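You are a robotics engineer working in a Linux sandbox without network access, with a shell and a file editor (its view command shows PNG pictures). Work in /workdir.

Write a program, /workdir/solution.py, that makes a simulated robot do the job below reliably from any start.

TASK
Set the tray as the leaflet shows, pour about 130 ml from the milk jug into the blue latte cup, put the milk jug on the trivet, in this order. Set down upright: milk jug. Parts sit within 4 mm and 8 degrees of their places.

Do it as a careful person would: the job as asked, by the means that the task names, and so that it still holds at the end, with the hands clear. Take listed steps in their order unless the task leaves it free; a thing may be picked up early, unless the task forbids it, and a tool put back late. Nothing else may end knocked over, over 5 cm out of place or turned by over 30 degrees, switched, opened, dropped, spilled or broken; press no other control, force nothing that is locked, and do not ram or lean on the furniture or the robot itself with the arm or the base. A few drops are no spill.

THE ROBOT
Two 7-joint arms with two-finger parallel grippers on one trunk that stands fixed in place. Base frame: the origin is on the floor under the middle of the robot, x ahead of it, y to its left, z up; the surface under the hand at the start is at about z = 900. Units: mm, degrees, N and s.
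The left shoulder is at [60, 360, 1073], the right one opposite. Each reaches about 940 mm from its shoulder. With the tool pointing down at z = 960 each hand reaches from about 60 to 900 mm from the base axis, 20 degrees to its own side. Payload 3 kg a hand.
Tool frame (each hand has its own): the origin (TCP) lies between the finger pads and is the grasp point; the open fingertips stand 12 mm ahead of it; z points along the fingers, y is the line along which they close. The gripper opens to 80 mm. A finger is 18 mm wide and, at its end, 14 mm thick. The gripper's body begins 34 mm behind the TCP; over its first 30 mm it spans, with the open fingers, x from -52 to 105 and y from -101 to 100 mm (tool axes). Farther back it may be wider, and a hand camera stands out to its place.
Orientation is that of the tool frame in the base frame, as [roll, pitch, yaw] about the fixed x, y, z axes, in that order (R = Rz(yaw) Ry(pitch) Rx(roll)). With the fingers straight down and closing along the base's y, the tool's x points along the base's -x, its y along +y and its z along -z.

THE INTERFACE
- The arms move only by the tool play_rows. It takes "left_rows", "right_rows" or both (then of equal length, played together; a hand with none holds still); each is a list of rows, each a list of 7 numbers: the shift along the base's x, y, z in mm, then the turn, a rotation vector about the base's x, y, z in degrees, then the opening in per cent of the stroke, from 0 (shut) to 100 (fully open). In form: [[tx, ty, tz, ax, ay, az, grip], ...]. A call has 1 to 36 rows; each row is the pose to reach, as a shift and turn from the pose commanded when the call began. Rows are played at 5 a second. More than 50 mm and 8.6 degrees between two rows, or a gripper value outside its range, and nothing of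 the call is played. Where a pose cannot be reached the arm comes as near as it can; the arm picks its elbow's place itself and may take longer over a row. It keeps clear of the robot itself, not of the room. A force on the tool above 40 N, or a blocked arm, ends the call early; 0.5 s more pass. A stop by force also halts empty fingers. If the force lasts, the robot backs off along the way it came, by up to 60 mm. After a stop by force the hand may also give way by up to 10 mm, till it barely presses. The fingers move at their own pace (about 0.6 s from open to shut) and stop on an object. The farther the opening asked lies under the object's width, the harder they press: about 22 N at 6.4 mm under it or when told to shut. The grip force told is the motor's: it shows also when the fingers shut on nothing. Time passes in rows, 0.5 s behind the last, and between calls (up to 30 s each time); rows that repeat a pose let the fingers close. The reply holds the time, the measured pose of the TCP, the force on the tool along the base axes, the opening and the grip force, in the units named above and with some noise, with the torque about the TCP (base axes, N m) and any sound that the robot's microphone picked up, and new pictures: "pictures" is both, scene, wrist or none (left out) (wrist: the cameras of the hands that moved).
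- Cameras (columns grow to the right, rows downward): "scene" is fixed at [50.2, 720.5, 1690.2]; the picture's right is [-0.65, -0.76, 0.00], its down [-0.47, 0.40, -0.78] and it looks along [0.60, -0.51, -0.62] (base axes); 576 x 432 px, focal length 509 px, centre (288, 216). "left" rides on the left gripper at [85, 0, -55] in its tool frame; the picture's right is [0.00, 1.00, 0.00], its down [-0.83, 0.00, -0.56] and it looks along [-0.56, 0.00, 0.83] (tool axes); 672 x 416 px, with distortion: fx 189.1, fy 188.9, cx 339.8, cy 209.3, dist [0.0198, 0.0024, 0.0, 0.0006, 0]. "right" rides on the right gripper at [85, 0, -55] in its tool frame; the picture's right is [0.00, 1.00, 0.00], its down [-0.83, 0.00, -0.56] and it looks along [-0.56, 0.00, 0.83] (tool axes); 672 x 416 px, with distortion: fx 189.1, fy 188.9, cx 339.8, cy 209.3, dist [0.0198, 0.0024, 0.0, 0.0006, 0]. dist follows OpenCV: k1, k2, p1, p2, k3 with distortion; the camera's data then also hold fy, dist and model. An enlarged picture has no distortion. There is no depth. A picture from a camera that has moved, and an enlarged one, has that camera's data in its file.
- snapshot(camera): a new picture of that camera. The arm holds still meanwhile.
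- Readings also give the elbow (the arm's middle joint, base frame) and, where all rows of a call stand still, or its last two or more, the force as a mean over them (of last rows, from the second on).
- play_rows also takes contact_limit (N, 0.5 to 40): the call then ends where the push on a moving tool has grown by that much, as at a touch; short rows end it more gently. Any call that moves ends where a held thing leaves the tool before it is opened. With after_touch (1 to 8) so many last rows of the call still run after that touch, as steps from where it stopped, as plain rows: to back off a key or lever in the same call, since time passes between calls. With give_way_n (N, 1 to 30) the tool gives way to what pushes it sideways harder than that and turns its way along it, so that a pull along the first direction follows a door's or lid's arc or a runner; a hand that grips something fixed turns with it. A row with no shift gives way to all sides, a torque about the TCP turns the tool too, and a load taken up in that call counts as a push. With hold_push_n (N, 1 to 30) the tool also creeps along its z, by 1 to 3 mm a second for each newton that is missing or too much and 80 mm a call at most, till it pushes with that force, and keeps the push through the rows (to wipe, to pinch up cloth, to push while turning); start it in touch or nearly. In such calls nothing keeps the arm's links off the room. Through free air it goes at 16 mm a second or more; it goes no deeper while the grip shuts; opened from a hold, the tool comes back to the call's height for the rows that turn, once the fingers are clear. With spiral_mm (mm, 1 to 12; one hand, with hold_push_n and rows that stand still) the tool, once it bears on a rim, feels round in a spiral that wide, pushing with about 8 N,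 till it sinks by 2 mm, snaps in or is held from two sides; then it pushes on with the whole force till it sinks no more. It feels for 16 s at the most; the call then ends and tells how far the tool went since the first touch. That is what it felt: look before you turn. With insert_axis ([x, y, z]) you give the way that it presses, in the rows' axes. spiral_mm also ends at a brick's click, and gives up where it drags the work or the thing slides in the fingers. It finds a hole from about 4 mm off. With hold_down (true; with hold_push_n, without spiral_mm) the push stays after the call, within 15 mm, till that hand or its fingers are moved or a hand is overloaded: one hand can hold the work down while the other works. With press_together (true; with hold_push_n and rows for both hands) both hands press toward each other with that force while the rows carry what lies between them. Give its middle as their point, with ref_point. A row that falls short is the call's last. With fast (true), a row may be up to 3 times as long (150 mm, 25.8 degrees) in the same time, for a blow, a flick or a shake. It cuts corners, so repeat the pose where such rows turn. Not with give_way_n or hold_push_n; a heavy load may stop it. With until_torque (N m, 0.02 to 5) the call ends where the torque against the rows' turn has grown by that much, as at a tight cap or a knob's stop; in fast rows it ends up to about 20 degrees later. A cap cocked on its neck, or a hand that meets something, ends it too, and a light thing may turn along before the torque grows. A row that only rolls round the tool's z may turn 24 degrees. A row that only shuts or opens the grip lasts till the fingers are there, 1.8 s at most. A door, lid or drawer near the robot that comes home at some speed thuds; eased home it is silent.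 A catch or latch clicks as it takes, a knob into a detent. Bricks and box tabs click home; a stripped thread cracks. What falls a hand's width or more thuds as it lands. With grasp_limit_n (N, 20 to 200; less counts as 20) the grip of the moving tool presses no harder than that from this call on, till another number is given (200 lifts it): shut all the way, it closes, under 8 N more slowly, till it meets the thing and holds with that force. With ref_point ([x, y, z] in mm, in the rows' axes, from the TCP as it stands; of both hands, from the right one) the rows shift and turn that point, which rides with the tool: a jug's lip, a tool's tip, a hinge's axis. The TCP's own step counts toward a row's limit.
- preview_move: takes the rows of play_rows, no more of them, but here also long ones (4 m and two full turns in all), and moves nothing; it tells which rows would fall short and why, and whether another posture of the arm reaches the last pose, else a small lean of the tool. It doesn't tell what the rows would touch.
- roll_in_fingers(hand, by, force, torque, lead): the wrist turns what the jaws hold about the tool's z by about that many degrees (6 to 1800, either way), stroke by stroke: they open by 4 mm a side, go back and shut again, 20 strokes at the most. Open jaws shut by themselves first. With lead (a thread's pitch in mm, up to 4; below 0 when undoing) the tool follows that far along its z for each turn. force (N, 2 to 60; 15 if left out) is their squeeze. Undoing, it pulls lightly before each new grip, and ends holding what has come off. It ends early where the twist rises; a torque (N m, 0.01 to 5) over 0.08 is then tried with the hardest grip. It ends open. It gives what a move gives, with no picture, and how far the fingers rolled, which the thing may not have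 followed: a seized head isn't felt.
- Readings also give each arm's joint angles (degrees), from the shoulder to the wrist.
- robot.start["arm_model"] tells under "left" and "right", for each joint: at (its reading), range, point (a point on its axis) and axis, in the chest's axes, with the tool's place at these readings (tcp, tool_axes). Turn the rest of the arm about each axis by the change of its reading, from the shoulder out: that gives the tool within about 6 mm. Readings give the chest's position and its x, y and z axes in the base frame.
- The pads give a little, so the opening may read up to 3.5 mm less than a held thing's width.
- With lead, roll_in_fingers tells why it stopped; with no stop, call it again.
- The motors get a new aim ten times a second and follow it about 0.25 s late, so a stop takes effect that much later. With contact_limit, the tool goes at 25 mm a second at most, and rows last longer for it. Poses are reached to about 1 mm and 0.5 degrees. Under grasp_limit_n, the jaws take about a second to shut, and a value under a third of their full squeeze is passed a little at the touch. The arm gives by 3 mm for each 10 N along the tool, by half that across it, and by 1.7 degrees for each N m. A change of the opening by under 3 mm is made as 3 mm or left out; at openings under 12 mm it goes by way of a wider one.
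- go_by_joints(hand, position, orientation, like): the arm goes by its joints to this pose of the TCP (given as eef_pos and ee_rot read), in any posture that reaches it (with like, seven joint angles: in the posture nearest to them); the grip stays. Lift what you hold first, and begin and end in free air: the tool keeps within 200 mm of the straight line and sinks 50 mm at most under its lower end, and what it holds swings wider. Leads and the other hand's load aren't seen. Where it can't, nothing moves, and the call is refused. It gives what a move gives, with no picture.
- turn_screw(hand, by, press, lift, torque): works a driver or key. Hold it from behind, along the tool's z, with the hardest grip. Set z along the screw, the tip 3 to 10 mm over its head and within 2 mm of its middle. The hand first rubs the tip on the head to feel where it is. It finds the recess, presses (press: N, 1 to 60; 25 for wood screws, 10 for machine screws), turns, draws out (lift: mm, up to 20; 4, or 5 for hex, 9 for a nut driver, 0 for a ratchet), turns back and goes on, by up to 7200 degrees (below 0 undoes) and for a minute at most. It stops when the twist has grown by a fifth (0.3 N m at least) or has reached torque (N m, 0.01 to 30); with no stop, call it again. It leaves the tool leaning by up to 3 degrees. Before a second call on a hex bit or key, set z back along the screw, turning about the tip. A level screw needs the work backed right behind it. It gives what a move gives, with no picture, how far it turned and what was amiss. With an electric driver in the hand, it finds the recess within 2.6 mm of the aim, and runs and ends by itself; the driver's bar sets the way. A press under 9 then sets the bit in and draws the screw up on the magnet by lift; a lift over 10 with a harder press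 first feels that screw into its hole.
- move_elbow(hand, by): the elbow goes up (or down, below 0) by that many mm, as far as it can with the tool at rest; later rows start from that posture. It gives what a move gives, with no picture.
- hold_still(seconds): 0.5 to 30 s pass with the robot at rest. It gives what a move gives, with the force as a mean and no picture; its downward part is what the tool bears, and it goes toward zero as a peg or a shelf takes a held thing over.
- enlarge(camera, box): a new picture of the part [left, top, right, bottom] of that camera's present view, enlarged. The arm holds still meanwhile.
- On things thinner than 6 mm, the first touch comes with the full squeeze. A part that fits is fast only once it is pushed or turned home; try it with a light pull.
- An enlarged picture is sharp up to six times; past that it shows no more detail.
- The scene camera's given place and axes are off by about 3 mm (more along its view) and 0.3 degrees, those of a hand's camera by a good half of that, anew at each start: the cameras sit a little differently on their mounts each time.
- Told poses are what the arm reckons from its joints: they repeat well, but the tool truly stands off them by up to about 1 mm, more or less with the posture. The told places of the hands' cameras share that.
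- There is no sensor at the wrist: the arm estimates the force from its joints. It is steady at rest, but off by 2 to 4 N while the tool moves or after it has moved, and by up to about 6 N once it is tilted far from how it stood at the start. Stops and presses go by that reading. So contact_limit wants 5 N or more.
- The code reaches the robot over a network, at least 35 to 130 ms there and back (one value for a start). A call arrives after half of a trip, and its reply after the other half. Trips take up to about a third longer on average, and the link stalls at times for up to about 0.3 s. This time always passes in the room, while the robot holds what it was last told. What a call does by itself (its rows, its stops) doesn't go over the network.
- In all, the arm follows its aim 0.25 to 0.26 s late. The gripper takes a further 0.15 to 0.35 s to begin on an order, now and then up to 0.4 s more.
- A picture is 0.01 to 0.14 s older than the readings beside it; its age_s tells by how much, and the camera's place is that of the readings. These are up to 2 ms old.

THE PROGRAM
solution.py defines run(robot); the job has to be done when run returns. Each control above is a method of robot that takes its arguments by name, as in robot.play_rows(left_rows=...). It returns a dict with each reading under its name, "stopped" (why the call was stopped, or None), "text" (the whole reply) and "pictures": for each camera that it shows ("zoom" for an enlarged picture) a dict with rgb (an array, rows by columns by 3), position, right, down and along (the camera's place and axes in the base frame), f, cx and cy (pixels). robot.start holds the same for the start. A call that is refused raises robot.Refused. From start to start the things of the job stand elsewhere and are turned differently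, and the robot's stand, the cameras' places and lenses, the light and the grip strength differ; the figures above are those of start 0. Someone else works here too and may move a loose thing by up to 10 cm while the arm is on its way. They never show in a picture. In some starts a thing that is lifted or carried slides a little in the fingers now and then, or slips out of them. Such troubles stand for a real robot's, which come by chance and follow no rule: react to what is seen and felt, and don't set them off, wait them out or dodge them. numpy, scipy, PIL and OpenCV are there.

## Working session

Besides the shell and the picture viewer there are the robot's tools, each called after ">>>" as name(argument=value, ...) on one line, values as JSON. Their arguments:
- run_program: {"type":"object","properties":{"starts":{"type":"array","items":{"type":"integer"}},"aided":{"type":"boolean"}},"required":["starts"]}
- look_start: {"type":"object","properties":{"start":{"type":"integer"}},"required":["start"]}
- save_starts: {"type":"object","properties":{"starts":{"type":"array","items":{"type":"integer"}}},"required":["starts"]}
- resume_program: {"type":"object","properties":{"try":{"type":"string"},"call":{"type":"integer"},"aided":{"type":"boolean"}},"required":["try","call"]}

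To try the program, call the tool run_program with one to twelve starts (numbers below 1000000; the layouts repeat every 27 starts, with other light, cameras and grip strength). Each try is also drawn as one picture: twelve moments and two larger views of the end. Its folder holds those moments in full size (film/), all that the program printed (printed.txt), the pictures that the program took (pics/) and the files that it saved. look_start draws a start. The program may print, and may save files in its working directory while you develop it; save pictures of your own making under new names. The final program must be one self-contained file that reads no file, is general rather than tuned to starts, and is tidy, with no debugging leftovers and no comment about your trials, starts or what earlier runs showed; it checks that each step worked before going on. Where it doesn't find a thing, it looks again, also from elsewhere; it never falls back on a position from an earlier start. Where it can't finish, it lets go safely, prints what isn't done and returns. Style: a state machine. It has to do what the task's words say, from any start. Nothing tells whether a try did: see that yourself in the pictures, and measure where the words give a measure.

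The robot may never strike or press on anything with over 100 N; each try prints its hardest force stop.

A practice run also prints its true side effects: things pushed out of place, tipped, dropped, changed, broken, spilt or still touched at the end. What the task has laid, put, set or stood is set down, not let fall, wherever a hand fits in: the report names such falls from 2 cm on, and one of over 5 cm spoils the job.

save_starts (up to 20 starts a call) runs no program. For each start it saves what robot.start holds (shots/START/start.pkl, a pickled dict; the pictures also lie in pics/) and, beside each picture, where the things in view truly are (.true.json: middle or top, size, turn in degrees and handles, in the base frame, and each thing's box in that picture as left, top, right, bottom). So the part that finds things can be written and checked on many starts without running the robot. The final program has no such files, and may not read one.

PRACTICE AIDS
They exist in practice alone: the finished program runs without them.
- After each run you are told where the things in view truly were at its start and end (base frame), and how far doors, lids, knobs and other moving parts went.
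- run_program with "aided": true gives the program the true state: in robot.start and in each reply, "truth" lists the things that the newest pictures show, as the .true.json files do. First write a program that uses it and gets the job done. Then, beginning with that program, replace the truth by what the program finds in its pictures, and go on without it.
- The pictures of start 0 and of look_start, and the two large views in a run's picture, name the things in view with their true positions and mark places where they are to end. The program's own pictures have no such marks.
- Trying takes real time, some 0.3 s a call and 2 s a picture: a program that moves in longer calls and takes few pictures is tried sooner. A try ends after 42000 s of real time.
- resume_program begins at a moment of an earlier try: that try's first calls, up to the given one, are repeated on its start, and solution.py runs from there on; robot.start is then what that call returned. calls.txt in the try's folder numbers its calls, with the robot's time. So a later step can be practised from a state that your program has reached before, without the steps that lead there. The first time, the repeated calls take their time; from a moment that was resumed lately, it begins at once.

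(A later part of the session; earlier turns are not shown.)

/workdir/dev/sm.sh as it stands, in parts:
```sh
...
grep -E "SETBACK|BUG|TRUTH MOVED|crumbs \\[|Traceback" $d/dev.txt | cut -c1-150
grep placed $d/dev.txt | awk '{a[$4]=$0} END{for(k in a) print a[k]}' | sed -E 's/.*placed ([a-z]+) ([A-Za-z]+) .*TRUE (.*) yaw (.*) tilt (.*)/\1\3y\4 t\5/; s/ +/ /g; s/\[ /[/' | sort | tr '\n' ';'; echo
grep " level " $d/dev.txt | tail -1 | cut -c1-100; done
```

>>> run_program(starts=[40,50,51,53,46,36,44,45], aided=true)

```text
start 40: the program ran to its end; ended at 663 s after 444 calls; force stops 0; side effects: none; picture: runs/035_start40/film.png
truly, at the start (base frame, mm): serving board middle [545.0, 198.0, 908.0], turned -88.0 degrees; latte saucer middle [713.0, -155.0, 917.0], turned -100.0 degrees; blue latte cup middle [726.0, 284.0, 932.0], turned 110.0 degrees; biscuit dish middle [689.0, -309.0, 918.0], turned -127.0 degrees; sugar dish middle [576.0, -231.0, 919.0], turned 12.0 degrees; almond biscuit middle [584.0, -294.0, 920.0], turned -172.0 degrees; sugar lump middle [544.0, -103.0, 918.0], turned -116.0 degrees; latte spoon middle [498.0, -105.0, 923.0], turned -90.0 degrees; milk jug middle [715.0, 137.0, 955.0], turned -118.0 degrees; trivet middle [845.0, -76.0, 904.0], turned -176.0 degrees; dose dial middle [843.0, 281.0, 1176.0], turned to 60.0 degrees (shut 0.0, open 60.0); grind button middle [846.0, 324.0, 1168.0], slid to -0.0 (shut 0.0, open 2.0); power button middle [852.0, 324.0, 1192.0], slid to -0.0 (shut 0.0, open 2.0); program button middle [849.0, 236.0, 1180.0], slid to -0.0 (shut 0.0, open 2.0); one-cup button middle [849.0, 205.0, 1180.0], slid to -0.0 (shut 0.0, open 2.0); two-cup button middle [849.0, 174.0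, 1180.0], slid to -0.0 (shut 0.0, open 2.0)
truly, at the end (base frame, mm): serving board middle [545.0, 198.0, 908.0], turned -88.0 degrees; latte saucer middle [543.0, 276.0, 921.0], turned -8.0 degrees; blue latte cup middle [542.0, 294.0, 951.0], turned 94.0 degrees; biscuit dish middle [580.0, 151.0, 922.0], turned -57.0 degrees; sugar dish middle [583.0, 78.0, 920.0], turned 16.0 degrees; almond biscuit middle [579.0, 152.0, 929.0], turned -132.0 degrees; sugar lump middle [582.0, 77.0, 927.0], turned -88.0 degrees; latte spoon middle [496.0, 118.0, 915.0], turned -88.0 degrees; milk jug middle [851.0, 17.0, 963.0], turned 152.0 degrees; trivet middle [861.0, 11.0, 904.0], turned -176.0 degrees; dose dial middle [843.0, 281.0, 1176.0], turned to 60.0 degrees (shut 0.0, open 60.0); grind button middle [846.0, 324.0, 1168.0], slid to -0.0 (shut 0.0, open 2.0); power button middle [852.0, 324.0, 1192.0], slid to -0.0 (shut 0.0, open 2.0); program button middle [849.0, 236.0, 1180.0], slid to -0.0 (shut 0.0, open 2.0); one-cup button middle [849.0, 205.0, 1180.0], slid to -0.0 (shut 0.0, open 2.0); two-cup button middle [849.0, 174.0, 1180.0], slid to -0.0 (shut 0.0, open 2.0)
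truly, parts that move: dose dial turns from 0 (shut) to 60 (open) degrees: 60 at the start, 60 to 60 on the way, 60 at the end; grind button slides from 0 (shut) to 2 (open) mm: -0 at the start, -0 to -0 on the way, -0 at the end; power button slides from 0 (shut) to 2 (open) mm: -0 at the start, -0 to -0 on the way, -0 at the end; program button slides from 0 (shut) to 2 (open) mm: -0 at the start, -0 to -0 on the way, -0 at the end; one-cup button slides from 0 (shut) to 2 (open) mm: -0 at the start, -0 to -0 on the way, -0 at the end; two-cup button slides from 0 (shut) to 2 (open) mm: -0 at the start, -0 to -0 on the way, -0 at the end; steam wand turns from 0 (shut) to 45 (open) degrees: -0 at the start, -0 to -0 on the way, -0 at the end; steam dial turns from 0 (shut) to 60 (open) degrees: 0 at the start, 0 to 0 on the way, 0 at the end
milk jug: only 121 ml are in the cup
Done, with 128 ml of milk.

start 50: the program ran to its end; ended at 763 s after 473 calls; force stops 0; side effects: none; picture: runs/035_start50/film.png
truly, at the start (base frame, mm): serving board middle [605.0, 210.0, 908.0], turned -90.0 degrees; latte saucer middle [681.0, -100.0, 920.0], turned -67.0 degrees; blue latte cup middle [776.0, 284.0, 932.0], turned 110.0 degrees; biscuit dish middle [720.0, -226.0, 921.0], turned -79.0 degrees; sugar dish middle [655.0, -242.0, 919.0], turned 96.0 degrees; almond biscuit middle [716.0, -299.0, 920.0], turned 156.0 degrees; sugar lump middle [755.0, -271.0, 918.0], turned -65.0 degrees; latte spoon middle [550.0, -159.0, 923.0], turned -79.0 degrees; milk jug middle [765.0, 137.0, 955.0], turned -118.0 degrees; trivet middle [889.0, -49.0, 904.0], turned 122.0 degrees; dose dial middle [893.0, 281.0, 1176.0], turned to 60.0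 degrees (shut 0.0, open 60.0); grind button middle [896.0, 324.0, 1168.0], slid to -0.0 (shut 0.0, open 2.0); power button middle [902.0, 324.0, 1192.0], slid to -0.0 (shut 0.0, open 2.0); program button middle [899.0, 236.0, 1180.0], slid to -0.0 (shut 0.0, open 2.0); crockery board middle [638.0, -183.0, 909.0], turned -79.0 degrees; one-cup button middle [899.0, 205.0, 1180.0], slid to -0.0 (shut 0.0, open 2.0)
truly, at the end (base frame, mm): serving board middle [605.0, 210.0, 908.0], turned -90.0 degrees; latte saucer middle [606.0, 288.0, 921.0], turned -12.0 degrees; blue latte cup middle [606.0, 306.0, 951.0], turned 91.0 degrees; biscuit dish middle [639.0, 163.0, 922.0], turned -90.0 degrees; sugar dish middle [639.0, 88.0, 920.0], turned 141.0 degrees; almond biscuit middle [641.0, 161.0, 929.0], turned 159.0 degrees; sugar lump middle [639.0, 88.0, 927.0], turned -90.0 degrees; latte spoon middle [552.0, 131.0, 915.0], turned -89.0 degrees; milk jug middle [892.0, 3.0, 963.0], turned 150.0 degrees; trivet middle [901.0, -2.0, 904.0], turned 121.0 degrees; dose dial middle [893.0, 281.0, 1176.0], turned to 60.0 degrees (shut 0.0, open 60.0); grind button middle [896.0, 324.0, 1168.0], slid to -0.0 (shut 0.0, open 2.0); power button middle [902.0, 324.0, 1192.0], slid to -0.0 (shut 0.0, open 2.0); program button middle [899.0, 236.0, 1180.0], slid to -0.0 (shut 0.0, open 2.0); crockery board middle [638.0, -183.0, 909.0], turned -79.0 degrees; one-cup button middle [899.0, 205.0, 1180.0], slid to -0.0 (shut 0.0, open 2.0)
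truly, parts that move: dose dial turns from 0 (shut) to 60 (open) degrees: 60 at the start, 60 to 60 on the way, 60 at the end; grind button slides from 0 (shut) to 2 (open) mm: -0 at the start, -0 to -0 on the way, -0 at the end; power button slides from 0 (shut) to 2 (open) mm: -0 at the start, -0 to -0 on the way, -0 at the end; program button slides from 0 (shut) to 2 (open) mm: -0 at the start, -0 to -0 on the way, -0 at the end; one-cup button slides from 0 (shut) to 2 (open) mm: -0 at the start, -0 to -0 on the way, -0 at the end; two-cup button slides from 0 (shut) to 2 (open) mm: -0 at the start, -0 to -0 on the way, -0 at the end; steam wand turns from 0 (shut) to 45 (open) degrees: -0 at the start, -0 to -0 on the way, -0 at the end; steam dial turns from 0 (shut) to 60 (open) degrees: 0 at the start, 0 to 0 on the way, 0 at the end
latte saucer: the saucer sags in the fingers
latte saucer: the right arm fell short
latte saucer: the latte saucer is not where it was
latte saucer: there is no way to take the latte saucer
sugar lump: the sugar lump doesn't sit right
milk jug: the left arm has no way out
Done, with 133 ml of milk.

start 51: the program ran to its end; ended at 563 s after 400 calls; force stops 0; side effects: none; picture: runs/035_start51/film.png
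truly, at the start (base frame, mm): serving board middle [497.0, 107.0, 908.0], turned -90.0 degrees; latte saucer middle [608.0, -166.0, 920.0], turned -105.0 degrees; blue latte cup middle [672.0, 183.0, 932.0], turned 104.0 degrees; biscuit dish middle [493.0, -397.0, 921.0], turned 89.0 degrees; sugar dish middle [518.0, -301.0, 919.0], turned -90.0 degrees; almond biscuit middle [645.0, -377.0, 920.0], turned 124.0 degrees; sugar lump middle [427.0, -312.0, 918.0], turned -17.0 degrees; latte spoon middle [448.0, -205.0, 923.0], turned -90.0 degrees; milk jug middle [665.0, 37.0, 955.0], turned -118.0 degrees; trivet middle [752.0, -122.0, 904.0], turned -95.0 degrees; dose dial middle [793.0, 181.0, 1176.0], turned to 60.0 degrees (shut 0.0, open 60.0); program button middle [799.0, 136.0, 1180.0], slid to -0.0 (shut 0.0, open 2.0); one-cup button middle [799.0, 105.0, 1180.0], slid to -0.0 (shut 0.0, open 2.0); power button middle [802.0, 224.0, 1192.0], slid to -0.0 (shut 0.0, open 2.0); grind button middle [796.0, 224.0, 1168.0], slid to -0.0 (shut 0.0, open 2.0); two-cup button middle [799.0, 74.0, 1180.0], slid to -0.0 (shut 0.0, open 2.0)
truly, at the end (base frame, mm): serving board middle [497.0, 107.0, 908.0], turned -90.0 degrees; latte saucer middle [497.0, 186.0, 921.0], turned -114.0 degrees; blue latte cup middle [497.0, 204.0, 951.0], turned 90.0 degrees; biscuit dish middle [530.0, 60.0, 922.0], turned -179.0 degrees; sugar dish middle [531.0, -14.0, 920.0], turned -43.0 degrees; almond biscuit middle [530.0, 61.0, 929.0], turned -171.0 degrees; sugar lump middle [531.0, -14.0, 927.0], turned 0.0 degrees; latte spoon middle [445.0, 28.0, 915.0], turned -90.0 degrees; milk jug middle [741.0, -117.0, 963.0], turned 150.0 degrees; trivet middle [752.0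, -122.0, 904.0], turned -95.0 degrees; dose dial middle [793.0, 181.0, 1176.0], turned to 60.0 degrees (shut 0.0, open 60.0); program button middle [799.0, 136.0, 1180.0], slid to -0.0 (shut 0.0, open 2.0); one-cup button middle [799.0, 105.0, 1180.0], slid to -0.0 (shut 0.0, open 2.0); power button middle [802.0, 224.0, 1192.0], slid to -0.0 (shut 0.0, open 2.0); grind button middle [796.0, 224.0, 1168.0], slid to -0.0 (shut 0.0, open 2.0); two-cup button middle [799.0, 74.0, 1180.0], slid to -0.0 (shut 0.0, open 2.0)
truly, parts that move: dose dial turns from 0 (shut) to 60 (open) degrees: 60 at the start, 60 to 60 on the way, 60 at the end; program button slides from 0 (shut) to 2 (open) mm: -0 at the start, -0 to -0 on the way, -0 at the end; one-cup button slides from 0 (shut) to 2 (open) mm: -0 at the start, -0 to -0 on the way, -0 at the end; power button slides from 0 (shut) to 2 (open) mm: -0 at the start, -0 to -0 on the way, -0 at the end; grind button slides from 0 (shut) to 2 (open) mm: -0 at the start, -0 to -0 on the way, -0 at the end; two-cup button slides from 0 (shut) to 2 (open) mm: -0 at the start, -0 to -0 on the way, -0 at the end; steam wand turns from 0 (shut) to 45 (open) degrees: -0 at the start, -0 to -0 on the way, -0 at the end; steam dial turns from 0 (shut) to 60 (open) degrees: 0 at the start, 0 to 0 on the way, 0 at the end
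Done, with 131 ml of milk.

start 53: the program ran to its end; ended at 702 s after 477 calls; force stops 0; side effects: none; picture: runs/035_start53/film.png
truly, at the start (base frame, mm): serving board middle [591.0, 231.0, 908.0], turned -91.0 degrees; latte saucer middle [675.0, -81.0, 920.0], turned -90.0 degrees; blue latte cup middle [776.0, 284.0, 932.0], turned 110.0 degrees; biscuit dish middle [618.0, -284.0, 921.0], turned 96.0 degrees; sugar dish middle [510.0, -265.0, 916.0], turned 73.0 degrees; almond biscuit middle [712.0, -305.0, 920.0], turned 101.0 degrees; sugar lump middle [496.0, -62.0, 908.0], turned 64.0 degrees; latte spoon middle [555.0, -112.0, 923.0], turned -90.0 degrees; milk jug middle [768.0, 128.0, 955.0], turned -114.0 degrees; trivet middle [881.0, -46.0, 904.0], turned 42.0 degrees; power button middle [902.0, 324.0, 1192.0], slid to -0.0 (shut 0.0, open 2.0); grind button middle [896.0, 324.0, 1168.0], slid to -0.0 (shut 0.0, open 2.0); dose dial middle [893.0, 281.0, 1176.0], turned to 60.0 degrees (shut 0.0, open 60.0); program button middle [899.0, 236.0, 1180.0], slid to -0.0 (shut 0.0, open 2.0); crockery board middle [637.0, -153.0, 909.0], turned -90.0 degrees; one-cup button middle [899.0, 205.0, 1180.0], slid to -0.0 (shut 0.0, open 2.0)
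truly, at the end (base frame, mm): serving board middle [591.0, 231.0, 908.0], turned -91.0 degrees; latte saucer middle [591.0, 309.0, 921.0], turned -116.0 degrees; blue latte cup middle [594.0, 327.0, 951.0], turned 84.0 degrees; biscuit dish middle [624.0, 184.0, 922.0], turned 103.0 degrees; sugar dish middle [622.0, 109.0, 920.0], turned 116.0 degrees; almond biscuit middle [623.0, 182.0, 929.0], turned 125.0 degrees; sugar lump middle [622.0, 108.0, 927.0], turned 89.0 degrees; latte spoon middle [540.0, 151.0, 915.0], turned -93.0 degrees; milk jug middle [875.0, -3.0, 963.0], turned 149.0 degrees; trivet middle [885.0, -8.0, 904.0], turned 44.0 degrees; power button middle [902.0, 324.0, 1192.0], slid to -0.0 (shut 0.0, open 2.0); grind button middle [896.0, 324.0, 1168.0], slid to -0.0 (shut 0.0, open 2.0); dose dial middle [893.0, 281.0, 1176.0], turned to 60.0 degrees (shut 0.0, open 60.0); program button middle [899.0, 236.0, 1180.0], slid to -0.0 (shut 0.0, open 2.0); crockery board middle [641.0, -153.0, 909.0], turned -90.0 degrees; one-cup button middle [899.0, 205.0, 1180.0], slid to -0.0 (shut 0.0, open 2.0)
truly, parts that move: power button slides from 0 (shut) to 2 (open) mm: -0 at the start, -0 to -0 on the way, -0 at the end; grind button slides from 0 (shut) to 2 (open) mm: -0 at the start, -0 to -0 on the way, -0 at the end; dose dial turns from 0 (shut) to 60 (open) degrees: 60 at the start, 60 to 60 on the way, 60 at the end; program button slides from 0 (shut) to 2 (open) mm: -0 at the start, -0 to -0 on the way, -0 at the end; one-cup button slides from 0 (shut) to 2 (open) mm: -0 at the start, -0 to -0 on the way, -0 at the end; two-cup button slides from 0 (shut) to 2 (open) mm: -0 at the start, -0 to -0 on the way, -0 at the end; steam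 dial turns from 0 (shut) to 60 (open) degrees: 0 at the start, 0 to 0 on the way, 0 at the end; steam wand turns from 0 (shut) to 45 (open) degrees: -0 at the start, -0 to -0 on the way, -0 at the end
sugar lump: the sugar lump doesn't sit right
blue latte cup: the left arm was stopped: stopped in row 11 (left hand): the held thing left the tool; the commanded pose is now the measured one
Done, with 132 ml of milk.

start 46: the program ran to its end; ended at 1232 s after 839 calls; force stops 0; side effects: jug trivet tipped; picture: runs/035_start46/film.png
truly, at the start (base frame, mm): serving board middle [495.0, 112.0, 908.0], turned -87.0 degrees; latte saucer middle [568.0, -173.0, 920.0], turned -90.0 degrees; blue latte cup middle [676.0, 184.0, 932.0], turned 110.0 degrees; biscuit dish middle [502.0, -398.0, 921.0], turned 100.0 degrees; sugar dish middle [450.0, -318.0, 919.0], turned 1.0 degrees; almond biscuit middle [616.0, -362.0, 920.0], turned -176.0 degrees; sugar lump middle [603.0, -413.0, 912.0], turned -146.0 degrees; latte spoon middle [448.0, -205.0, 923.0], turned -90.0 degrees; milk jug middle [665.0, 37.0, 955.0], turned -118.0 degrees; trivet middle [759.0, -154.0, 904.0], turned -36.0 degrees; power button middle [802.0, 224.0, 1192.0], slid to -0.0 (shut 0.0, open 2.0); grind button middle [796.0, 224.0, 1168.0], slid to -0.0 (shut 0.0, open 2.0); dose dial middle [793.0, 181.0, 1176.0], turned to 60.0 degrees (shut 0.0, open 60.0); program button middle [799.0, 136.0, 1180.0], slid to -0.0 (shut 0.0, open 2.0); one-cup button middle [799.0, 105.0, 1180.0], slid to -0.0 (shut 0.0, open 2.0); two-cup button middle [799.0, 74.0, 1180.0], slid to -0.0 (shut 0.0, open 2.0)
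truly, at the end (base frame, mm): serving board middle [495.0, 112.0, 908.0], turned -87.0 degrees; latte saucer middle [491.0, 191.0, 921.0], turned -66.0 degrees; blue latte cup middle [491.0, 208.0, 951.0], turned 93.0 degrees; biscuit dish middle [531.0, 65.0, 922.0], turned 170.0 degrees; sugar dish middle [535.0, -8.0, 920.0], turned 59.0 degrees; almond biscuit middle [531.0, 66.0, 929.0], turned -163.0 degrees; sugar lump middle [535.0, -8.0, 927.0], turned -86.0 degrees; latte spoon middle [449.0, 31.0, 915.0], turned -90.0 degrees; milk jug middle [734.0, -200.0, 964.0], turned 144.0 degrees; trivet middle [737.0, -222.0, 905.0], turned 91.0 degrees; power button middle [802.0, 224.0, 1192.0], slid to -0.0 (shut 0.0, open 2.0); grind button middle [796.0, 224.0, 1168.0], slid to -0.0 (shut 0.0, open 2.0); dose dial middle [793.0, 181.0, 1176.0], turned to 60.0 degrees (shut 0.0, open 60.0); program button middle [799.0, 136.0, 1180.0], slid to -0.0 (shut 0.0, open 2.0); one-cup button middle [799.0, 105.0, 1180.0], slid to -0.0 (shut 0.0, open 2.0); two-cup button middle [799.0, 74.0, 1180.0], slid to -0.0 (shut 0.0, open 2.0)
truly, parts that move: power button slides from 0 (shut) to 2 (open) mm: -0 at the start, -0 to -0 on the way, -0 at the end; grind button slides from 0 (shut) to 2 (open) mm: -0 at the start, -0 to -0 on the way, -0 at the end; dose dial turns from 0 (shut) to 60 (open) degrees: 60 at the start, 60 to 60 on the way, 60 at the end; program button slides from 0 (shut) to 2 (open) mm: -0 at the start, -0 to -0 on the way, -0 at the end; one-cup button slides from 0 (shut) to 2 (open) mm: -0 at the start, -0 to -0 on the way, -0 at the end; two-cup button slides from 0 (shut) to 2 (open) mm: -0 at the start, -0 to -0 on the way, -0 at the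 end; steam wand turns from 0 (shut) to 45 (open) degrees: -0 at the start, -0 to -0 on the way, -0 at the end; steam dial turns from 0 (shut) to 60 (open) degrees: 0 at the start, 0 to 0 on the way, 0 at the end
clearing: the trivet is not where it was
clearing: there is no way to take the trivet
clearing: there is no way to take the trivet
latte saucer: the right arm was stopped: stopped in row 3 (right hand): the held thing left the tool; the commanded pose is now the measured one
latte saucer: the latte saucer is not in the fingers
sugar lump: the sugar lump is not where it was
sugar lump: the sugar lump is not in the fingers
milk jug: the milk jug doesn't sit right
milk jug: the trivet is not where it was
trivet: there is no way to take the trivet
trivet: can't find the trivet
trivet: can't find the trivet
Done, with 131 ml of milk.

start 36: the program ran to its end; ended at 627 s after 423 calls; force stops 0; side effects: none; picture: runs/035_start36/film.png
truly, at the start (base frame, mm): serving board middle [539.0, 61.0, 908.0], turned -87.0 degrees; latte saucer middle [630.0, -227.0, 920.0], turned -94.0 degrees; blue latte cup middle [726.0, 134.0, 932.0], turned 110.0 degrees; biscuit dish middle [686.0, -439.0, 921.0], turned 29.0 degrees; sugar dish middle [588.0, -343.0, 919.0], turned 166.0 degrees; almond biscuit middle [595.0, -421.0, 920.0], turned -40.0 degrees; sugar lump middle [673.0, -367.0, 918.0], turned -110.0 degrees; latte spoon middle [508.0, -250.0, 923.0], turned -94.0 degrees; milk jug middle [715.0, -13.0, 955.0], turned -118.0 degrees; trivet middle [836.0, -227.0, 904.0], turned -105.0 degrees; dose dial middle [843.0, 131.0, 1176.0], turned to 60.0 degrees (shut 0.0, open 60.0); grind button middle [846.0, 174.0, 1168.0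], slid to -0.0 (shut 0.0, open 2.0); power button middle [852.0, 174.0, 1192.0], slid to -0.0 (shut 0.0, open 2.0); program button middle [849.0, 86.0, 1180.0], slid to -0.0 (shut 0.0, open 2.0); one-cup button middle [849.0, 55.0, 1180.0], slid to -0.0 (shut 0.0, open 2.0); two-cup button middle [849.0, 24.0, 1180.0], slid to -0.0 (shut 0.0, open 2.0)
truly, at the end (base frame, mm): serving board middle [539.0, 61.0, 908.0], turned -87.0 degrees; latte saucer middle [535.0, 140.0, 921.0], turned -118.0 degrees; blue latte cup middle [534.0, 156.0, 951.0], turned 92.0 degrees; biscuit dish middle [574.0, 13.0, 922.0], turned 97.0 degrees; sugar dish middle [578.0, -60.0, 920.0], turned 176.0 degrees; almond biscuit middle [573.0, 13.0, 929.0], turned 28.0 degrees; sugar lump middle [576.0, -59.0, 927.0], turned -88.0 degrees; latte spoon middle [488.0, -22.0, 915.0], turned -85.0 degrees; milk jug middle [844.0, -137.0, 963.0], turned 153.0 degrees; trivet middle [853.0, -141.0, 904.0], turned -104.0 degrees; dose dial middle [843.0, 131.0, 1176.0], turned to 60.0 degrees (shut 0.0, open 60.0); grind button middle [846.0, 174.0, 1168.0], slid to -0.0 (shut 0.0, open 2.0); power button middle [852.0, 174.0, 1192.0], slid to -0.0 (shut 0.0, open 2.0); program button middle [849.0, 86.0, 1180.0], slid to -0.0 (shut 0.0, open 2.0); one-cup button middle [849.0, 55.0, 1180.0], slid to -0.0 (shut 0.0, open 2.0); two-cup button middle [849.0, 24.0, 1180.0], slid to -0.0 (shut 0.0, open 2.0)
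truly, parts that move: dose dial turns from 0 (shut) to 60 (open) degrees: 60 at the start, 60 to 60 on the way, 60 at the end; grind button slides from 0 (shut) to 2 (open) mm: -0 at the start, -0 to -0 on the way, -0 at the end; power button slides from 0 (shut) to 2 (open) mm: -0 at the start, -0 to -0 on the way, -0 at the end; program button slides from 0 (shut) to 2 (open) mm: -0 at the start, -0 to -0 on the way, -0 at the end; one-cup button slides from 0 (shut) to 2 (open) mm: -0 at the start, -0 to -0 on the way, -0 at the end; two-cup button slides from 0 (shut) to 2 (open) mm: -0 at the start, -0 to -0 on the way, -0 at the end; steam wand turns from 0 (shut) to 45 (open) degrees: -0 at the start, -0 to -0 on the way, -0 at the end; steam dial turns from 0 (shut) to 60 (open) degrees: 0 at the start, 0 to 0 on the way, 0 at the end
biscuit dish: the biscuit dish is not where it was
Done, with 131 ml of milk.

start 44: the program ran to its end; ended at 613 s after 414 calls; force stops 0; side effects: none; picture: runs/035_start44/film.png
truly, at the start (base frame, mm): serving board middle [601.0, 210.0, 908.0], turned -90.0 degrees; latte saucer middle [687.0, -75.0, 920.0], turned -88.0 degrees; blue latte cup middle [776.0, 284.0, 932.0], turned 110.0 degrees; biscuit dish middle [761.0, -269.0, 921.0], turned 167.0 degrees; sugar dish middle [659.0, -220.0, 919.0], turned -136.0 degrees; almond biscuit middle [519.0, -78.0, 915.0], turned -86.0 degrees; sugar lump middle [511.0, -158.0, 908.0], turned -153.0 degrees; latte spoon middle [568.0, -110.0, 923.0], turned -88.0 degrees; milk jug middle [765.0, 137.0, 955.0], turned -118.0 degrees; trivet middle [888.0, -24.0, 904.0], turned 179.0 degrees; dose dial middle [893.0, 281.0, 1176.0],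 turned to 60.0 degrees (shut 0.0, open 60.0); power button middle [902.0, 324.0, 1192.0], slid to -0.0 (shut 0.0, open 2.0); grind button middle [896.0, 324.0, 1168.0], slid to -0.0 (shut 0.0, open 2.0); program button middle [899.0, 236.0, 1180.0], slid to -0.0 (shut 0.0, open 2.0); one-cup button middle [899.0, 205.0, 1180.0], slid to -0.0 (shut 0.0, open 2.0); two-cup button middle [899.0, 174.0, 1180.0], slid to -0.0 (shut 0.0, open 2.0)
truly, at the end (base frame, mm): serving board middle [601.0, 210.0, 908.0], turned -90.0 degrees; latte saucer middle [600.0, 289.0, 921.0], turned -93.0 degrees; blue latte cup middle [600.0, 306.0, 951.0], turned 91.0 degrees; biscuit dish middle [635.0, 162.0, 922.0], turned -166.0 degrees; sugar dish middle [634.0, 89.0, 920.0], turned -113.0 degrees; almond biscuit middle [633.0, 163.0, 929.0], turned -79.0 degrees; sugar lump middle [633.0, 88.0, 927.0], turned 94.0 degrees; latte spoon middle [548.0, 131.0, 915.0], turned -89.0 degrees; milk jug middle [878.0, -18.0, 963.0], turned 150.0 degrees; trivet middle [888.0, -24.0, 904.0], turned 179.0 degrees; dose dial middle [893.0, 281.0, 1176.0], turned to 60.0 degrees (shut 0.0, open 60.0); power button middle [902.0, 324.0, 1192.0], slid to -0.0 (shut 0.0, open 2.0); grind button middle [896.0, 324.0, 1168.0], slid to -0.0 (shut 0.0, open 2.0); program button middle [899.0, 236.0, 1180.0], slid to -0.0 (shut 0.0, open 2.0); one-cup button middle [899.0, 205.0, 1180.0], slid to -0.0 (shut 0.0, open 2.0); two-cup button middle [899.0, 174.0, 1180.0], slid to -0.0 (shut 0.0, open 2.0)
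truly, parts that move: dose dial turns from 0 (shut) to 60 (open) degrees: 60 at the start, 60 to 60 on the way, 60 at the end; power button slides from 0 (shut) to 2 (open) mm: -0 at the start, -0 to -0 on the way, -0 at the end; grind button slides from 0 (shut) to 2 (open) mm: -0 at the start, -0 to -0 on the way, -0 at the end; program button slides from 0 (shut) to 2 (open) mm: -0 at the start, -0 to -0 on the way, -0 at the end; one-cup button slides from 0 (shut) to 2 (open) mm: -0 at the start, -0 to -0 on the way, -0 at the end; two-cup button slides from 0 (shut) to 2 (open) mm: -0 at the start, -0 to -0 on the way, -0 at the end; steam wand turns from 0 (shut) to 45 (open) degrees: -0 at the start, -0 to -0 on the way, -0 at the end; steam dial turns from 0 (shut) to 60 (open) degrees: 0 at the start, 0 to 0 on the way, 0 at the end
latte saucer: the right arm was stopped: stopped in row 4 (right hand): the held thing left the tool; the commanded pose is now the measured one
Done, with 130 ml of milk.

start 45: the program ran to its end; ended at 620 s after 433 calls; force stops 0; side effects: none; picture: runs/035_start45/film.png
truly, at the start (base frame, mm): serving board middle [539.0, 232.0, 908.0], turned -88.0 degrees; latte saucer middle [633.0, -65.0, 920.0], turned 4.0 degrees; blue latte cup middle [726.0, 284.0, 932.0], turned 110.0 degrees; biscuit dish middle [647.0, -210.0, 921.0], turned -91.0 degrees; sugar dish middle [458.0, -224.0, 919.0], turned 7.0 degrees; almond biscuit middle [655.0, -288.0, 920.0], turned 51.0 degrees; sugar lump middle [607.0, -323.0, 908.0], turned 15.0 degrees; latte spoon middle [495.0, -109.0, 923.0], turned -91.0 degrees; milk jug middle [714.0, 125.0, 955.0], turned -112.0 degrees; trivet middle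 [857.0, -71.0, 904.0], turned 69.0 degrees; dose dial middle [843.0, 281.0, 1176.0], turned to 60.0 degrees (shut 0.0, open 60.0); grind button middle [846.0, 324.0, 1168.0], slid to -0.0 (shut 0.0, open 2.0); power button middle [852.0, 324.0, 1192.0], slid to -0.0 (shut 0.0, open 2.0); program button middle [849.0, 236.0, 1180.0], slid to -0.0 (shut 0.0, open 2.0); one-cup button middle [849.0, 205.0, 1180.0], slid to -0.0 (shut 0.0, open 2.0); two-cup button middle [849.0, 174.0, 1180.0], slid to -0.0 (shut 0.0, open 2.0)
truly, at the end (base frame, mm): serving board middle [539.0, 232.0, 908.0], turned -88.0 degrees; latte saucer middle [537.0, 311.0, 921.0], turned -7.0 degrees; blue latte cup middle [538.0, 328.0, 951.0], turned 91.0 degrees; biscuit dish middle [574.0, 185.0, 922.0], turned -67.0 degrees; sugar dish middle [576.0, 111.0, 920.0], turned 19.0 degrees; almond biscuit middle [574.0, 185.0, 929.0], turned 151.0 degrees; sugar lump middle [576.0, 111.0, 927.0], turned 1.0 degrees; latte spoon middle [491.0, 152.0, 915.0], turned -89.0 degrees; milk jug middle [845.0, -21.0, 963.0], turned 152.0 degrees; trivet middle [856.0, -26.0, 904.0], turned 69.0 degrees; dose dial middle [843.0, 281.0, 1176.0], turned to 60.0 degrees (shut 0.0, open 60.0); grind button middle [846.0, 324.0, 1168.0], slid to -0.0 (shut 0.0, open 2.0); power button middle [852.0, 324.0, 1192.0], slid to -0.0 (shut 0.0, open 2.0); program button middle [849.0, 236.0, 1180.0], slid to -0.0 (shut 0.0, open 2.0); one-cup button middle [849.0, 205.0, 1180.0], slid to -0.0 (shut 0.0, open 2.0); two-cup button middle [849.0, 174.0, 1180.0], slid to -0.0 (shut 0.0, open 2.0)
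truly, parts that move: dose dial turns from 0 (shut) to 60 (open) degrees: 60 at the start, 60 to 60 on the way, 60 at the end; grind button slides from 0 (shut) to 2 (open) mm: -0 at the start, -0 to -0 on the way, -0 at the end; power button slides from 0 (shut) to 2 (open) mm: -0 at the start, -0 to -0 on the way, -0 at the end; program button slides from 0 (shut) to 2 (open) mm: -0 at the start, -0 to -0 on the way, -0 at the end; one-cup button slides from 0 (shut) to 2 (open) mm: -0 at the start, -0 to -0 on the way, -0 at the end; two-cup button slides from 0 (shut) to 2 (open) mm: -0 at the start, -0 to -0 on the way, -0 at the end; steam wand turns from 0 (shut) to 45 (open) degrees: -0 at the start, -0 to -0 on the way, -0 at the end; steam dial turns from 0 (shut) to 60 (open) degrees: 0 at the start, 0 to 0 on the way, 0 at the end
milk jug: only 119 ml are in the cup
milk jug: only 122 ml are in the cup
Done, with 126 ml of milk.
```

```bash
cd /workdir; for s in 40 50 51 53 36 44 45; do d=runs/035_start$s; echo "== $s"; grep -E "SETBACK|BUG|TRUTH MOVED|crumbs \[|Traceback" $d/dev.txt | cut -c1-140;  grep placed $d/dev.txt | awk '{a[$4]=$0} END{for(k in a) print a[k]}' | sed -E 's/.*placed ([a-z]+) ([A-Za-z]+) .*TRUE (.*) yaw (.*) tilt (.*)/\1\3y\4 t\5/; s/ +/ /g; s/\[ /[/' | sort | tr '\n' ';'; echo; done
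```

```text
== 40
 58   85.4   crumbs [ 818.5 -127.   901.5]
 68  107.8   TRUTH MOVED trivet [846.0, -75.0, 906.0] [857.0, -32.0, 904.0] yaw -176.0 -176.0 tilt 0
 69  109.0   TRUTH MOVED trivet [857.0, -32.0, 904.0] [854.0, -32.0, 904.0] yaw -176.0 -176.0 tilt 0
272  417.4   crumbs [830.6 -87.7 901.5]
282  440.6   TRUTH MOVED trivet [854.0, -32.0, 904.0] [862.0, 12.0, 904.0] yaw -176.0 -176.0 tilt 0
376  559.7 SETBACK only 121 ml are in the cup 
biscuit[-1. -1. 0.5]y0.0 t0;blue[-0.7 -0.2 -0.5]y0.0 t0;cup[0.5 -0.2 0. ]y2.0 t0;green[0.2 -0.7 0. ]y0.0 t0;jug[-0.7 0. 0. ]y0.0 t0;lump[1. -1. 0.5]y0.0 t0;saucer[-0. 0.7 -0.5]y0.0 t0;spoon[-1.8 0.2 0. ]y0.0 t0;
== 50
 58   91.8   crumbs [ 872.9 -106.4  901.5]
 67  113.4   TRUTH MOVED trivet [890.0, -49.0, 904.0] [902.0, -1.0, 904.0] yaw 122.0 121.0 tilt 0
 87  151.2 SETBACK the saucer sags in the fingers 
 94  160.3 SETBACK the right arm fell short 
102  190.4 SETBACK the latte saucer is not where it was 
104  201.2 SETBACK there is no way to take the latte saucer 
251  414.6 SETBACK the sugar lump doesn't sit right 
424  665.7 SETBACK the left arm has no way out 
biscuit[2. 2. 0.5]y0.0 t0;blue[0. 0. -0.5]y0.0 t0;cup[0.5 -0.3 0. ]y1.0 t0;green[-1. 0. 0.]y0.0 t0;jug[0.6 0.8 0. ]y0.0 t0;lump[0. 0. 0.5]y0.0 t0;saucer[0. 1. -0.5]y0.0 t0;spoon[-1. -1. 0.]y1.0 t0;
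== 51
biscuit[-1. 0. 0.5]y0.0 t0;blue[-1. 0. -0.5]y0.0 t0;cup[0.5 0. 0. ]y-0.0 t0;green[-1. -1. 0.]y0.0 t0;jug[0.7 -1.2 0. ]y0.0 t0;lump[0. 0. 0.5]y0.0 t0;saucer[-1. 0. -0.5]y0.0 t0;spoon[-1. 0. 0.]y0.0 t0;
== 53
 62  103.8   crumbs [ 870.6 -106.1  901.5]
 72  128.1   TRUTH MOVED trivet [881.0, -46.0, 904.0] [886.0, -6.0, 904.0] yaw 42.0 44.0 tilt 0
223  349.5 SETBACK the sugar lump doesn't sit right 
282  434.7   TRUTH MOVED saucer [592.0, 310.0, 921.0] [596.0, 308.0, 931.0] yaw -116.0 -115.0 tilt 20
282  434.7 SETBACK the left arm was stopped: stopped in row 11 (left hand): the held thing left the tool; the commanded pose is now the meas
310  478.5   TRUTH MOVED saucer [596.0, 308.0, 931.0] [594.0, 307.0, 928.0] yaw -115.0 -115.0 tilt 15
310  478.5   TRUTH MOVED cup [639.0, 301.0, 951.0] [641.0, 302.0, 955.0] yaw 111.0 110.0 tilt 1
311  479.9   TRUTH MOVED saucer [594.0, 307.0, 928.0] [591.0, 309.0, 921.0] yaw -115.0 -116.0 tilt 0
biscuit[2. -1. 0.5]y0.0 t0;blue[-0.6 -0.9 -0.5]y0.0 t0;cup[0.6 -1.2 0. ]y-5.0 t0;green[-1.6 -0.2 0. ]y0.0 t0;jug[0.8 -0.3 0. ]y0.0 t0;lump[1. 0. 0.5]y0.0 t90;saucer[0. -1.4 -0.5]y0.0 t0;spoon[0.9 2.4 0. ]y-2.0 t0;
== 36
 58   86.3   crumbs [ 817.3 -282.1  901.5]
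 68  109.5   TRUTH MOVED trivet [837.0, -227.0, 904.0] [851.0, -184.0, 904.0] yaw -104.0 -104.0 tilt 0
119  194.5 SETBACK the biscuit dish is not where it was 
272  415.1   crumbs [ 833.9 -243.7  901.5]
282  437.7   TRUTH MOVED trivet [851.0, -186.0, 904.0] [853.0, -141.0, 904.0] yaw -104.0 -104.0 tilt 0
biscuit[-0.1 -1. 0.5]y0.0 t0;blue[0.9 -1.4 -0.5]y0.0 t0;cup[-1.5 0.5 0. ]y-1.0 t0;green[1.8 -1.6 0. ]y0.0 t0;jug[1.2 1. 0. ]y0.0 t0;lump[-1.1 -1.9 0.5]y-1.0 t0;saucer[-1.1 0.1 -0.5]y0.0 t0;spoon[0.2 -3.3 0. ]y2.0 t0;
== 44
 69  108.5 SETBACK the right arm was stopped: stopped in row 4 (right hand): the held thing left the tool; the commanded pose is now the mea
biscuit[-1. -2. 0.5]y0.0 t0;blue[-1. -1. -0.5]y0.0 t0;cup[-0.5 -0.3 0. ]y1.0 t0;green[0. 0. 0.]y0.0 t0;jug[-0.4 -0.2 0. ]y0.0 t0;lump[1. -1. 0.5]y4.0 t90;saucer[-1. -1. -0.5]y0.0 t0;spoon[-1. -1. 0.]y1.0 t0;
== 45
 58   78.4   crumbs [ 822.6 -120.   901.5]
 67  100.3   TRUTH MOVED trivet [857.0, -71.0, 904.0] [858.0, -25.0, 904.0] yaw 70.0 70.0 tilt 0
353  499.4 SETBACK only 119 ml are in the cup 
375  523.1 SETBACK only 122 ml are in the cup 
biscuit[0. 0. 0.5]y0.0 t0;blue[0.2 -1.2 -0.5]y0.0 t0;cup[-0.5 -1.3 0. ]y-1.0 t0;green[0.2 -0.7 0. ]y0.0 t0;jug[0.3 -1. 0. ]y0.0 t0;lump[0. 0. 0.5]y-1.0 t90;saucer[-1. 0.8 -0.5]y0.0 t0;spoon[-1.7 1.2 0. ]y-1.0 t0;
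```

```bash
cd /workdir; head -60 runs/035_start46/dev.txt | cut -c1-160 | tail -52
```

```text
 38   42.6   #31 spot blue True 0.77* 0.17! 0.14! | 0.76* err [ 0.6 -0.3 -0.8] tilt 1.0/0 cpu 1.8
 40   42.6   #33 spot spoon True 0.72* 0.37! 0.35! 0.34! | 0.71* err [ 0.7  0.2 -2.4] tilt 0.3/0 yaw -0.1 cpu 12.0
 42   42.6   #35 spot biscuit True 0.79* 0.52! 0.45! 0.39! | 0.79* err [ 0.7 -0.5 -1.1] tilt 5.3/0 cpu 2.2
 46   42.6   #39 spot lump True 0.71* 0.58! 0.56! 0.46! | 0.70* 0.19! err [ 1.1 -0.3 -1.1] tilt 31.1/29 yaw -0.5 cpu 8.7
 52   78.2   #43 spot trivet True 0.69* 0.02! | 0.64* err [ 1.4 -0.4 -1.9] tilt 0.3/0 cpu 1.5
 52   78.2 look_for_crumbs clearing
 56   83.9   #45 track trivet lr True 0.61/0.33/0.60/0.32 moved 0.3 err [ 1.1 -0.3 -2. ] tilt 0.5/0 
 58   83.9   crumbs [ 769.5 -213.5  901.5]
 58   83.9 approach clearing right o 80.0 q [-1 20  3 63 -1 97  2]
 62   94.2   #48 track trivet r True 0.67/0.39/0.67/0.39 moved 1.7 err [-0.4 -1.  -2. ] tilt 1.3/0 
 63   96.8   TRUTH MOVED trivet [759.0, -154.0, 904.0] [771.0, -213.0, 920.0] yaw -36.0 -32.0 tilt 18
 64   96.8   TRUTH MOVED trivet [771.0, -213.0, 920.0] [770.0, -222.0, 946.0] yaw -32.0 -20.0 tilt 53
 64   96.8   #49 track trivet r False 0.11/-0.14/0.16/-0.10 moved 0.0 err [-11.4  67.  -44. ] tilt 1.3/53 
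 64   96.8 SETBACK the trivet is not where it was 
 64   96.8 recover clearing right o 24.4 q [13 39  5 79 -3 62 33]
 64   96.8 search clearing right o 24.4 q [13 39  5 79 -3 62 33]
 65  101.0   TRUTH MOVED trivet [770.0, -222.0, 946.0] [784.0, -251.0, 907.0] yaw -20.0 101.0 tilt 178
 70  104.8   #53 spot trivet True 0.52* | 0.52* err [ 0.5 -0.1 -2. ] tilt 1.8/178 cpu 1.0
 70  104.8 look_for_crumbs clearing
 74  111.8   #55 track trivet lr True 0.53/0.25/0.52/0.24 moved 1.1 err [ 1.4  0.5 -1.6] tilt 1.8/178 
 76  111.8   crumbs [ 736.2 -245.   901.5]
 80  124.0 SETBACK there is no way to take the trivet 
 80  124.0 recover clearing
 80  124.0 search clearing
 86  134.7   #61 spot trivet True 0.51* | 0.54* err [ 0.5  0.1 -0.1] tilt 1.8/178 cpu 1.0
 86  134.7 look_for_crumbs clearing
 90  138.4   #63 track trivet lr True 0.54/0.26/0.54/0.26 moved 0.1 err [ 0.5  0.  -0.2] tilt 1.8/178 
 92  138.4   crumbs [ 734.9 -246.2  901.5]
 96  152.9 SETBACK there is no way to take the trivet 
 96  152.9 recover clearing
 96  152.9 search clearing
 96  152.9 approach saucer right o 24.4 q [ -9 -49   1 131   0  98  -9]
 98  156.8   #66 track saucer r True 0.78/0.41/0.78/0.41 moved 0.5 err [ 0.9 -0.3  0.2] tilt 0.3/0 
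100  159.3   #67 track saucer r True 0.75/0.42/0.75/0.42 moved 0.7 err [ 0.6 -0.5  0.8] tilt 0.4/0 
103  162.0   #68 track saucer r True 0.74/0.41/0.73/0.40 moved 0.2 err [ 0.5 -0.4  0.9] tilt 0.4/0 
103  162.0 take saucer right o 21.2 q [ -4  13  40 124 -41  59  36]
109  172.6   #69 track saucer r True 0.78/0.34/0.76/0.33 moved 2.9 err [-0.5  1.2  1.8] tilt 22.9/23 held o=1.2
109  172.6 carry saucer right o 1.2 q [  6  14  37 119 -57  80  44]
111  175.0   #70 track saucer r True 0.73/0.30/0.72/0.30 moved 0.7 err [-0.2  0.9  1.7] tilt 21.4/21 held o=1.2
112  177.3   stopped: stopped in row 3 (right hand): the held thing left the tool; the commanded pose is now the measured one
112  177.3 SETBACK the right arm was stopped: stopped in row 3 (right hand): the held thing left the tool; the commanded pose is now the measured one 
112  177.3 recover saucer right o 0.0 q [ 10  11  45 125 -63  76  43]
113  177.3   #71 track saucer r True 0.26/-0.01/0.42/0.08 moved 15.0 err [-14.2  11.2  42. ] tilt 26.0/0 held o=0.0
113  177.3 search saucer right o 0.0 q [ 10  11  45 125 -63  76  43]
116  180.2   #73 track tray lr True 0.66/0.23/0.65/0.23 moved 0.7 err [ 0.5  0.6 -0.8] tilt 0.2/0 yaw -0.3 
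119  186.9   #75 track cup lr True 0.74/0.46/0.74/0.46 moved 1.3 err [-0.   1.9 -0.5] tilt 0.1/0 yaw 0.1 
122  189.6   #77 track jug lr True 0.61/0.33/0.61/0.33 moved 0.7 err [-0.2 -1.5 -0.8] tilt 0.6/0 yaw -0.4 
124  194.4   #78 track green lr True 0.62/0.34/0.64/0.36 moved 2.1 err [-0.9  0.4 -1.5] tilt 0.6/0 
126  199.3   #79 track blue lr True 0.73/0.45/0.73/0.45 moved 0.9 err [ 1.   0.6 -0.8] tilt 1.0/0 
129  204.3   #81 track spoon lr True 0.69/0.26/0.70/0.26 moved 2.3 err [ 1.7 -1.8 -2.3] tilt 0.2/0 yaw -0.2 
132  210.5   #83 track biscuit lr True 0.77/0.49/0.84/0.56 moved 3.9 err [-0.5  1.8  1.9] tilt 3.4/0 
135  213.1   #85 track lump lr True 0.70/0.32/0.70/0.33 moved 1.8 err [ 0.4  0.9 -0.4] tilt 32.0/31 yaw 0.3 
```

```bash
cd /workdir; for f in runs/0{17,18,19,20,21,22,23,26,27,28,29,30,33}_start*/dev.txt; do [ -f $f ] && awk -v f=$(basename $(dirname $f)) '/look_for_crumbs|approach jug/{exit} /TRUTH MOVED/{n++; if(n<=2) s=s" | "$1" "$5" "$6$7$8$9$10$11} /^ *[0-9]+ +[0-9.]+ (approach|take|carry|set_down|check) /{if(!n) st=$3" "$4} END{if(n) print f,n,st,s}' $f; done 2>/dev/null | cut -c1-190
```

```text
017_start18 1 take biscuit  | 153 biscuit [655.0,-288.0,920.0][7843.0,-36852.0,-59990.0]
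017_start5 2 take saucer  | 102 saucer [598.0,340.0,924.0][599.0,340.0,921.0] | 150 biscuit [645.0,-186.0,920.0][7893.0,-36802.0,-59990.0]
018_start13 1 take saucer  | 76 trivet [845.0,-76.0,904.0][832.0,-101.0,906.0]
026_start28 1 take saucer  | 64 saucer [624.0,-42.0,920.0][626.0,-44.0,921.0]
026_start29 1 approach saucer  | 59 saucer [534.0,-75.0,920.0][516.0,-100.0,920.0]
026_start30 2 take biscuit  | 172 lump [461.0,-205.0,918.0][463.0,-210.0,918.0] | 172 spoon [440.0,-97.0,923.0][441.0,-101.0,923.0]
026_start31 1 approach green  | 84 green [656.0,-269.0,921.0][581.0,-250.0,921.0]
026_start33 1 approach blue  | 200 blue [522.0,-422.0,909.0][544.0,-479.0,909.0]
027_start30 4 take saucer  | 121 tray [485.0,225.0,908.0][487.0,228.0,908.0] | 215 lump [461.0,-206.0,918.0][449.0,-266.0,918.0]
027_start33 3 take saucer  | 103 tray [605.0,110.0,908.0][608.0,110.0,908.0] | 150 biscuit [624.0,-299.0,920.0][607.0,-353.0,920.0]
027_start34 8 take saucer  | 97 saucer [592.0,140.0,924.0][592.0,142.0,921.0] | 150 biscuit [500.0,-334.0,915.0][7895.0,-37000.0,-59992.0]
027_start36 1 take biscuit  | 114 biscuit [595.0,-421.0,920.0][7850.0,-37000.0,-59990.0]
030_start34 1 take saucer  | 98 saucer [593.0,141.0,924.0][592.0,142.0,921.0]
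030_start44 1 approach saucer  | 104 saucer [665.0,-59.0,920.0][669.0,-119.0,920.0]
030_start46 2 carry saucer  | 68 tray [495.0,112.0,908.0][413.0,381.0,908.0] | 68 lump [603.0,-413.0,912.0][612.0,-421.0,908.0]
030_start52 3 approach saucer  | 57 saucer [635.0,-87.0,920.0][613.0,-140.0,920.0] | 59 saucer [613.0,-140.0,920.0][603.0,-166.0,920.0]
033_start38 3 approach green  | 99 green [646.0,-293.0,921.0][641.0,-254.0,921.0] | 100 green [641.0,-254.0,921.0][639.0,-235.0,921.0]
033_start40 34 take saucer  | 67 trivet [845.0,-76.0,904.0][873.0,-24.0,908.0] | 68 trivet [873.0,-24.0,908.0][873.0,-23.0,905.0]
```

```bash
cd /workdir; sed -n '/ 7[0-9] .*approach saucer/,/^13[0-9]/p' runs/035_start50/dev.txt | cut -c1-150 | head -50; echo; grep -n -B8 -A8 "no way out" runs/035_start50/dev.txt | cut -c1-150
```

```text
 72  123.2 approach saucer right o 80.1 q [ 15  22   8  65  -8  79 -98]
 76  134.7   #52 track saucer r True 0.74/0.46/0.74/0.46 moved 0.7 err [ 0.4  0.3 -0.2] tilt 0.3/0 
 78  137.6   #53 track saucer r True 0.73/0.41/0.72/0.40 moved 0.6 err [0.  0.2 0.3] tilt 0.3/0 
 81  140.3   #54 track saucer r True 0.67/0.35/0.67/0.35 moved 0.2 err [0.2 0.1 0.2] tilt 0.2/0 
 81  140.3 take saucer right o 20.9 q [  8  46   4  67  19  83 -38]
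 87  151.2   #55 track saucer r True 0.21/-0.05/0.76/0.17 moved 21.1 err [ 5.9  3.5 -0.4] tilt 38.0/37 held o=1.1
 87  151.2 SETBACK the saucer sags in the fingers 
 87  151.2 recover saucer right o 1.1 q [  1  58  13  45  30 107 -33]
 88  151.2   #56 track saucer r True 0.75/0.17/0.74/0.22 moved 8.3 err [-2.1  2.  -1.5] tilt 36.6/37 held o=1.1
 94  160.3 SETBACK the right arm fell short 
 94  160.3 recover saucer right o 24.0 q [ -1  68  21  27  23 114 -28]
 94  160.3 search saucer right o 24.0 q [ -1  68  21  27  23 114 -28]
 98  177.3 approach saucer left o 23.5 q [-10 -49   1 131   0  98  -9]
102  190.4   #57 track saucer l True 0.36/0.08/0.61/0.33 moved 16.4 err [-4.   2.2 -0.1] tilt 40.7/0 
102  190.4 SETBACK the latte saucer is not where it was 
102  190.4 recover saucer left o 20.5 q [  29    9   14  117  -51   32 -108]
102  190.4 search saucer left o 20.5 q [  29    9   14  117  -51   32 -108]
104  201.2 SETBACK there is no way to take the latte saucer 
104  201.2 recover saucer
104  201.2 search saucer
110  209.9   #61 spot saucer True 0.79* 0.15! 0.14! | 0.78* err [ 0.6  0.4 -0.3] tilt 0.1/0 cpu 1.7
110  209.9 approach saucer right o 24.0 q [-5  4 12 83 -1 92  7]
114  220.0   #62 track saucer r True 0.77/0.49/0.78/0.50 moved 0.5 err [0.8 0.6 0.1] tilt 0.3/0 
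116  222.5   #63 track saucer r True 0.73/0.41/0.73/0.40 moved 0.3 err [0.5 0.6 0.2] tilt 0.3/0 
119  225.2   #64 track saucer r True 0.70/0.37/0.70/0.37 moved 0.3 err [0.3 0.6 0.2] tilt 0.3/0 
119  225.2 take saucer right o 20.9 q [ 19  31  19  96 -40  64  26]
124  235.2   #65 track saucer r True 0.70/0.29/0.65/0.26 moved 5.6 err [0.3 0.3 0.3] tilt 21.3/21 held o=0.4
124  235.2 carry saucer right o 0.4 q [ 28  31  14  92 -57  79  33]
126  237.6   #66 track saucer r True 0.72/0.30/0.66/0.27 moved 0.3 err [ 0.4  0.8 -0.3] tilt 21.3/21 held o=0.4
128  240.1   #67 track saucer r True 0.66/0.27/0.68/0.28 moved 0.3 err [1.  0.4 0. ] tilt 19.9/20 held o=0.4
130  242.2   #68 track saucer r True 0.70/0.29/0.72/0.30 moved 0.4 err [0.6 0.4 0.1] tilt 19.8/20 held o=0.4

230-411  652.7   #193 level 31.92 clear 0.232 milk 50.1 tilt 56.7 true tilt 57 o 2.9
231-413  653.9   #194 level 35.40 clear 0.273 milk 68.5 tilt 58.3 true tilt 59 o 2.9
232-415  655.1   #195 level 36.72 clear 0.251 milk 75.6 tilt 58.8 true tilt 59 o 2.9
233-417  656.4   #196 level 39.60 clear 0.313 milk 91.5 tilt 60.4 true tilt 61 o 2.9
234-419  657.6   #197 level 41.88 clear 0.316 milk 104.3 tilt 61.4 true tilt 62 o 2.9
235-421  658.9   #198 level 43.47 clear 0.278 milk 113.3 tilt 62.2 true tilt 63 o 2.9
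236-424  665.7   #199 track cup l True 0.68/0.40/0.67/0.39 moved 0.2 err [-0.2  0.1  0.3] tilt 0.1/0 yaw -0.8 
237-424  665.7   #199 level 46.88 clear 0.360 milk 133.2 tilt 0.2 true tilt 1 o 2.9
238:424  665.7 SETBACK the left arm has no way out 
239-424  665.7 recover jug right o 2.9 q [ 26  25  26 112 116  53  30]
240-425  665.7   #200 track jug r True 0.55/0.23/0.56/0.23 moved 0.7 err [-0.2  0.5  1. ] tilt 0.4/1 yaw 0.4 held o=2.9
241-425  665.7 search jug right o 2.9 q [ 26  25  26 112 116  53  30]
242-429  686.2 carry jug right o 2.9 q [ 26  25  27 112 117  54  30]
243-431  695.6 set_down jug right o 2.9 q [ 14  50  12  73 117  43  40]
244-432  695.6   #201 track trivet r None  moved 0.0 err [ 0.2  1.4 -1.3] tilt 0.2/0 
245-434  700.6   #202 track trivet l True 0.58/0.13/0.59/0.13 moved 0.6 err [-0.   1.  -1.4] tilt 1.6/0 
246-435  700.6   #203 track jug l True 0.64/0.31/0.65/0.32 moved 1.3 err [-0.5  1.3  0.8] tilt 0.2/0 yaw -0.4 held o=2.9
```

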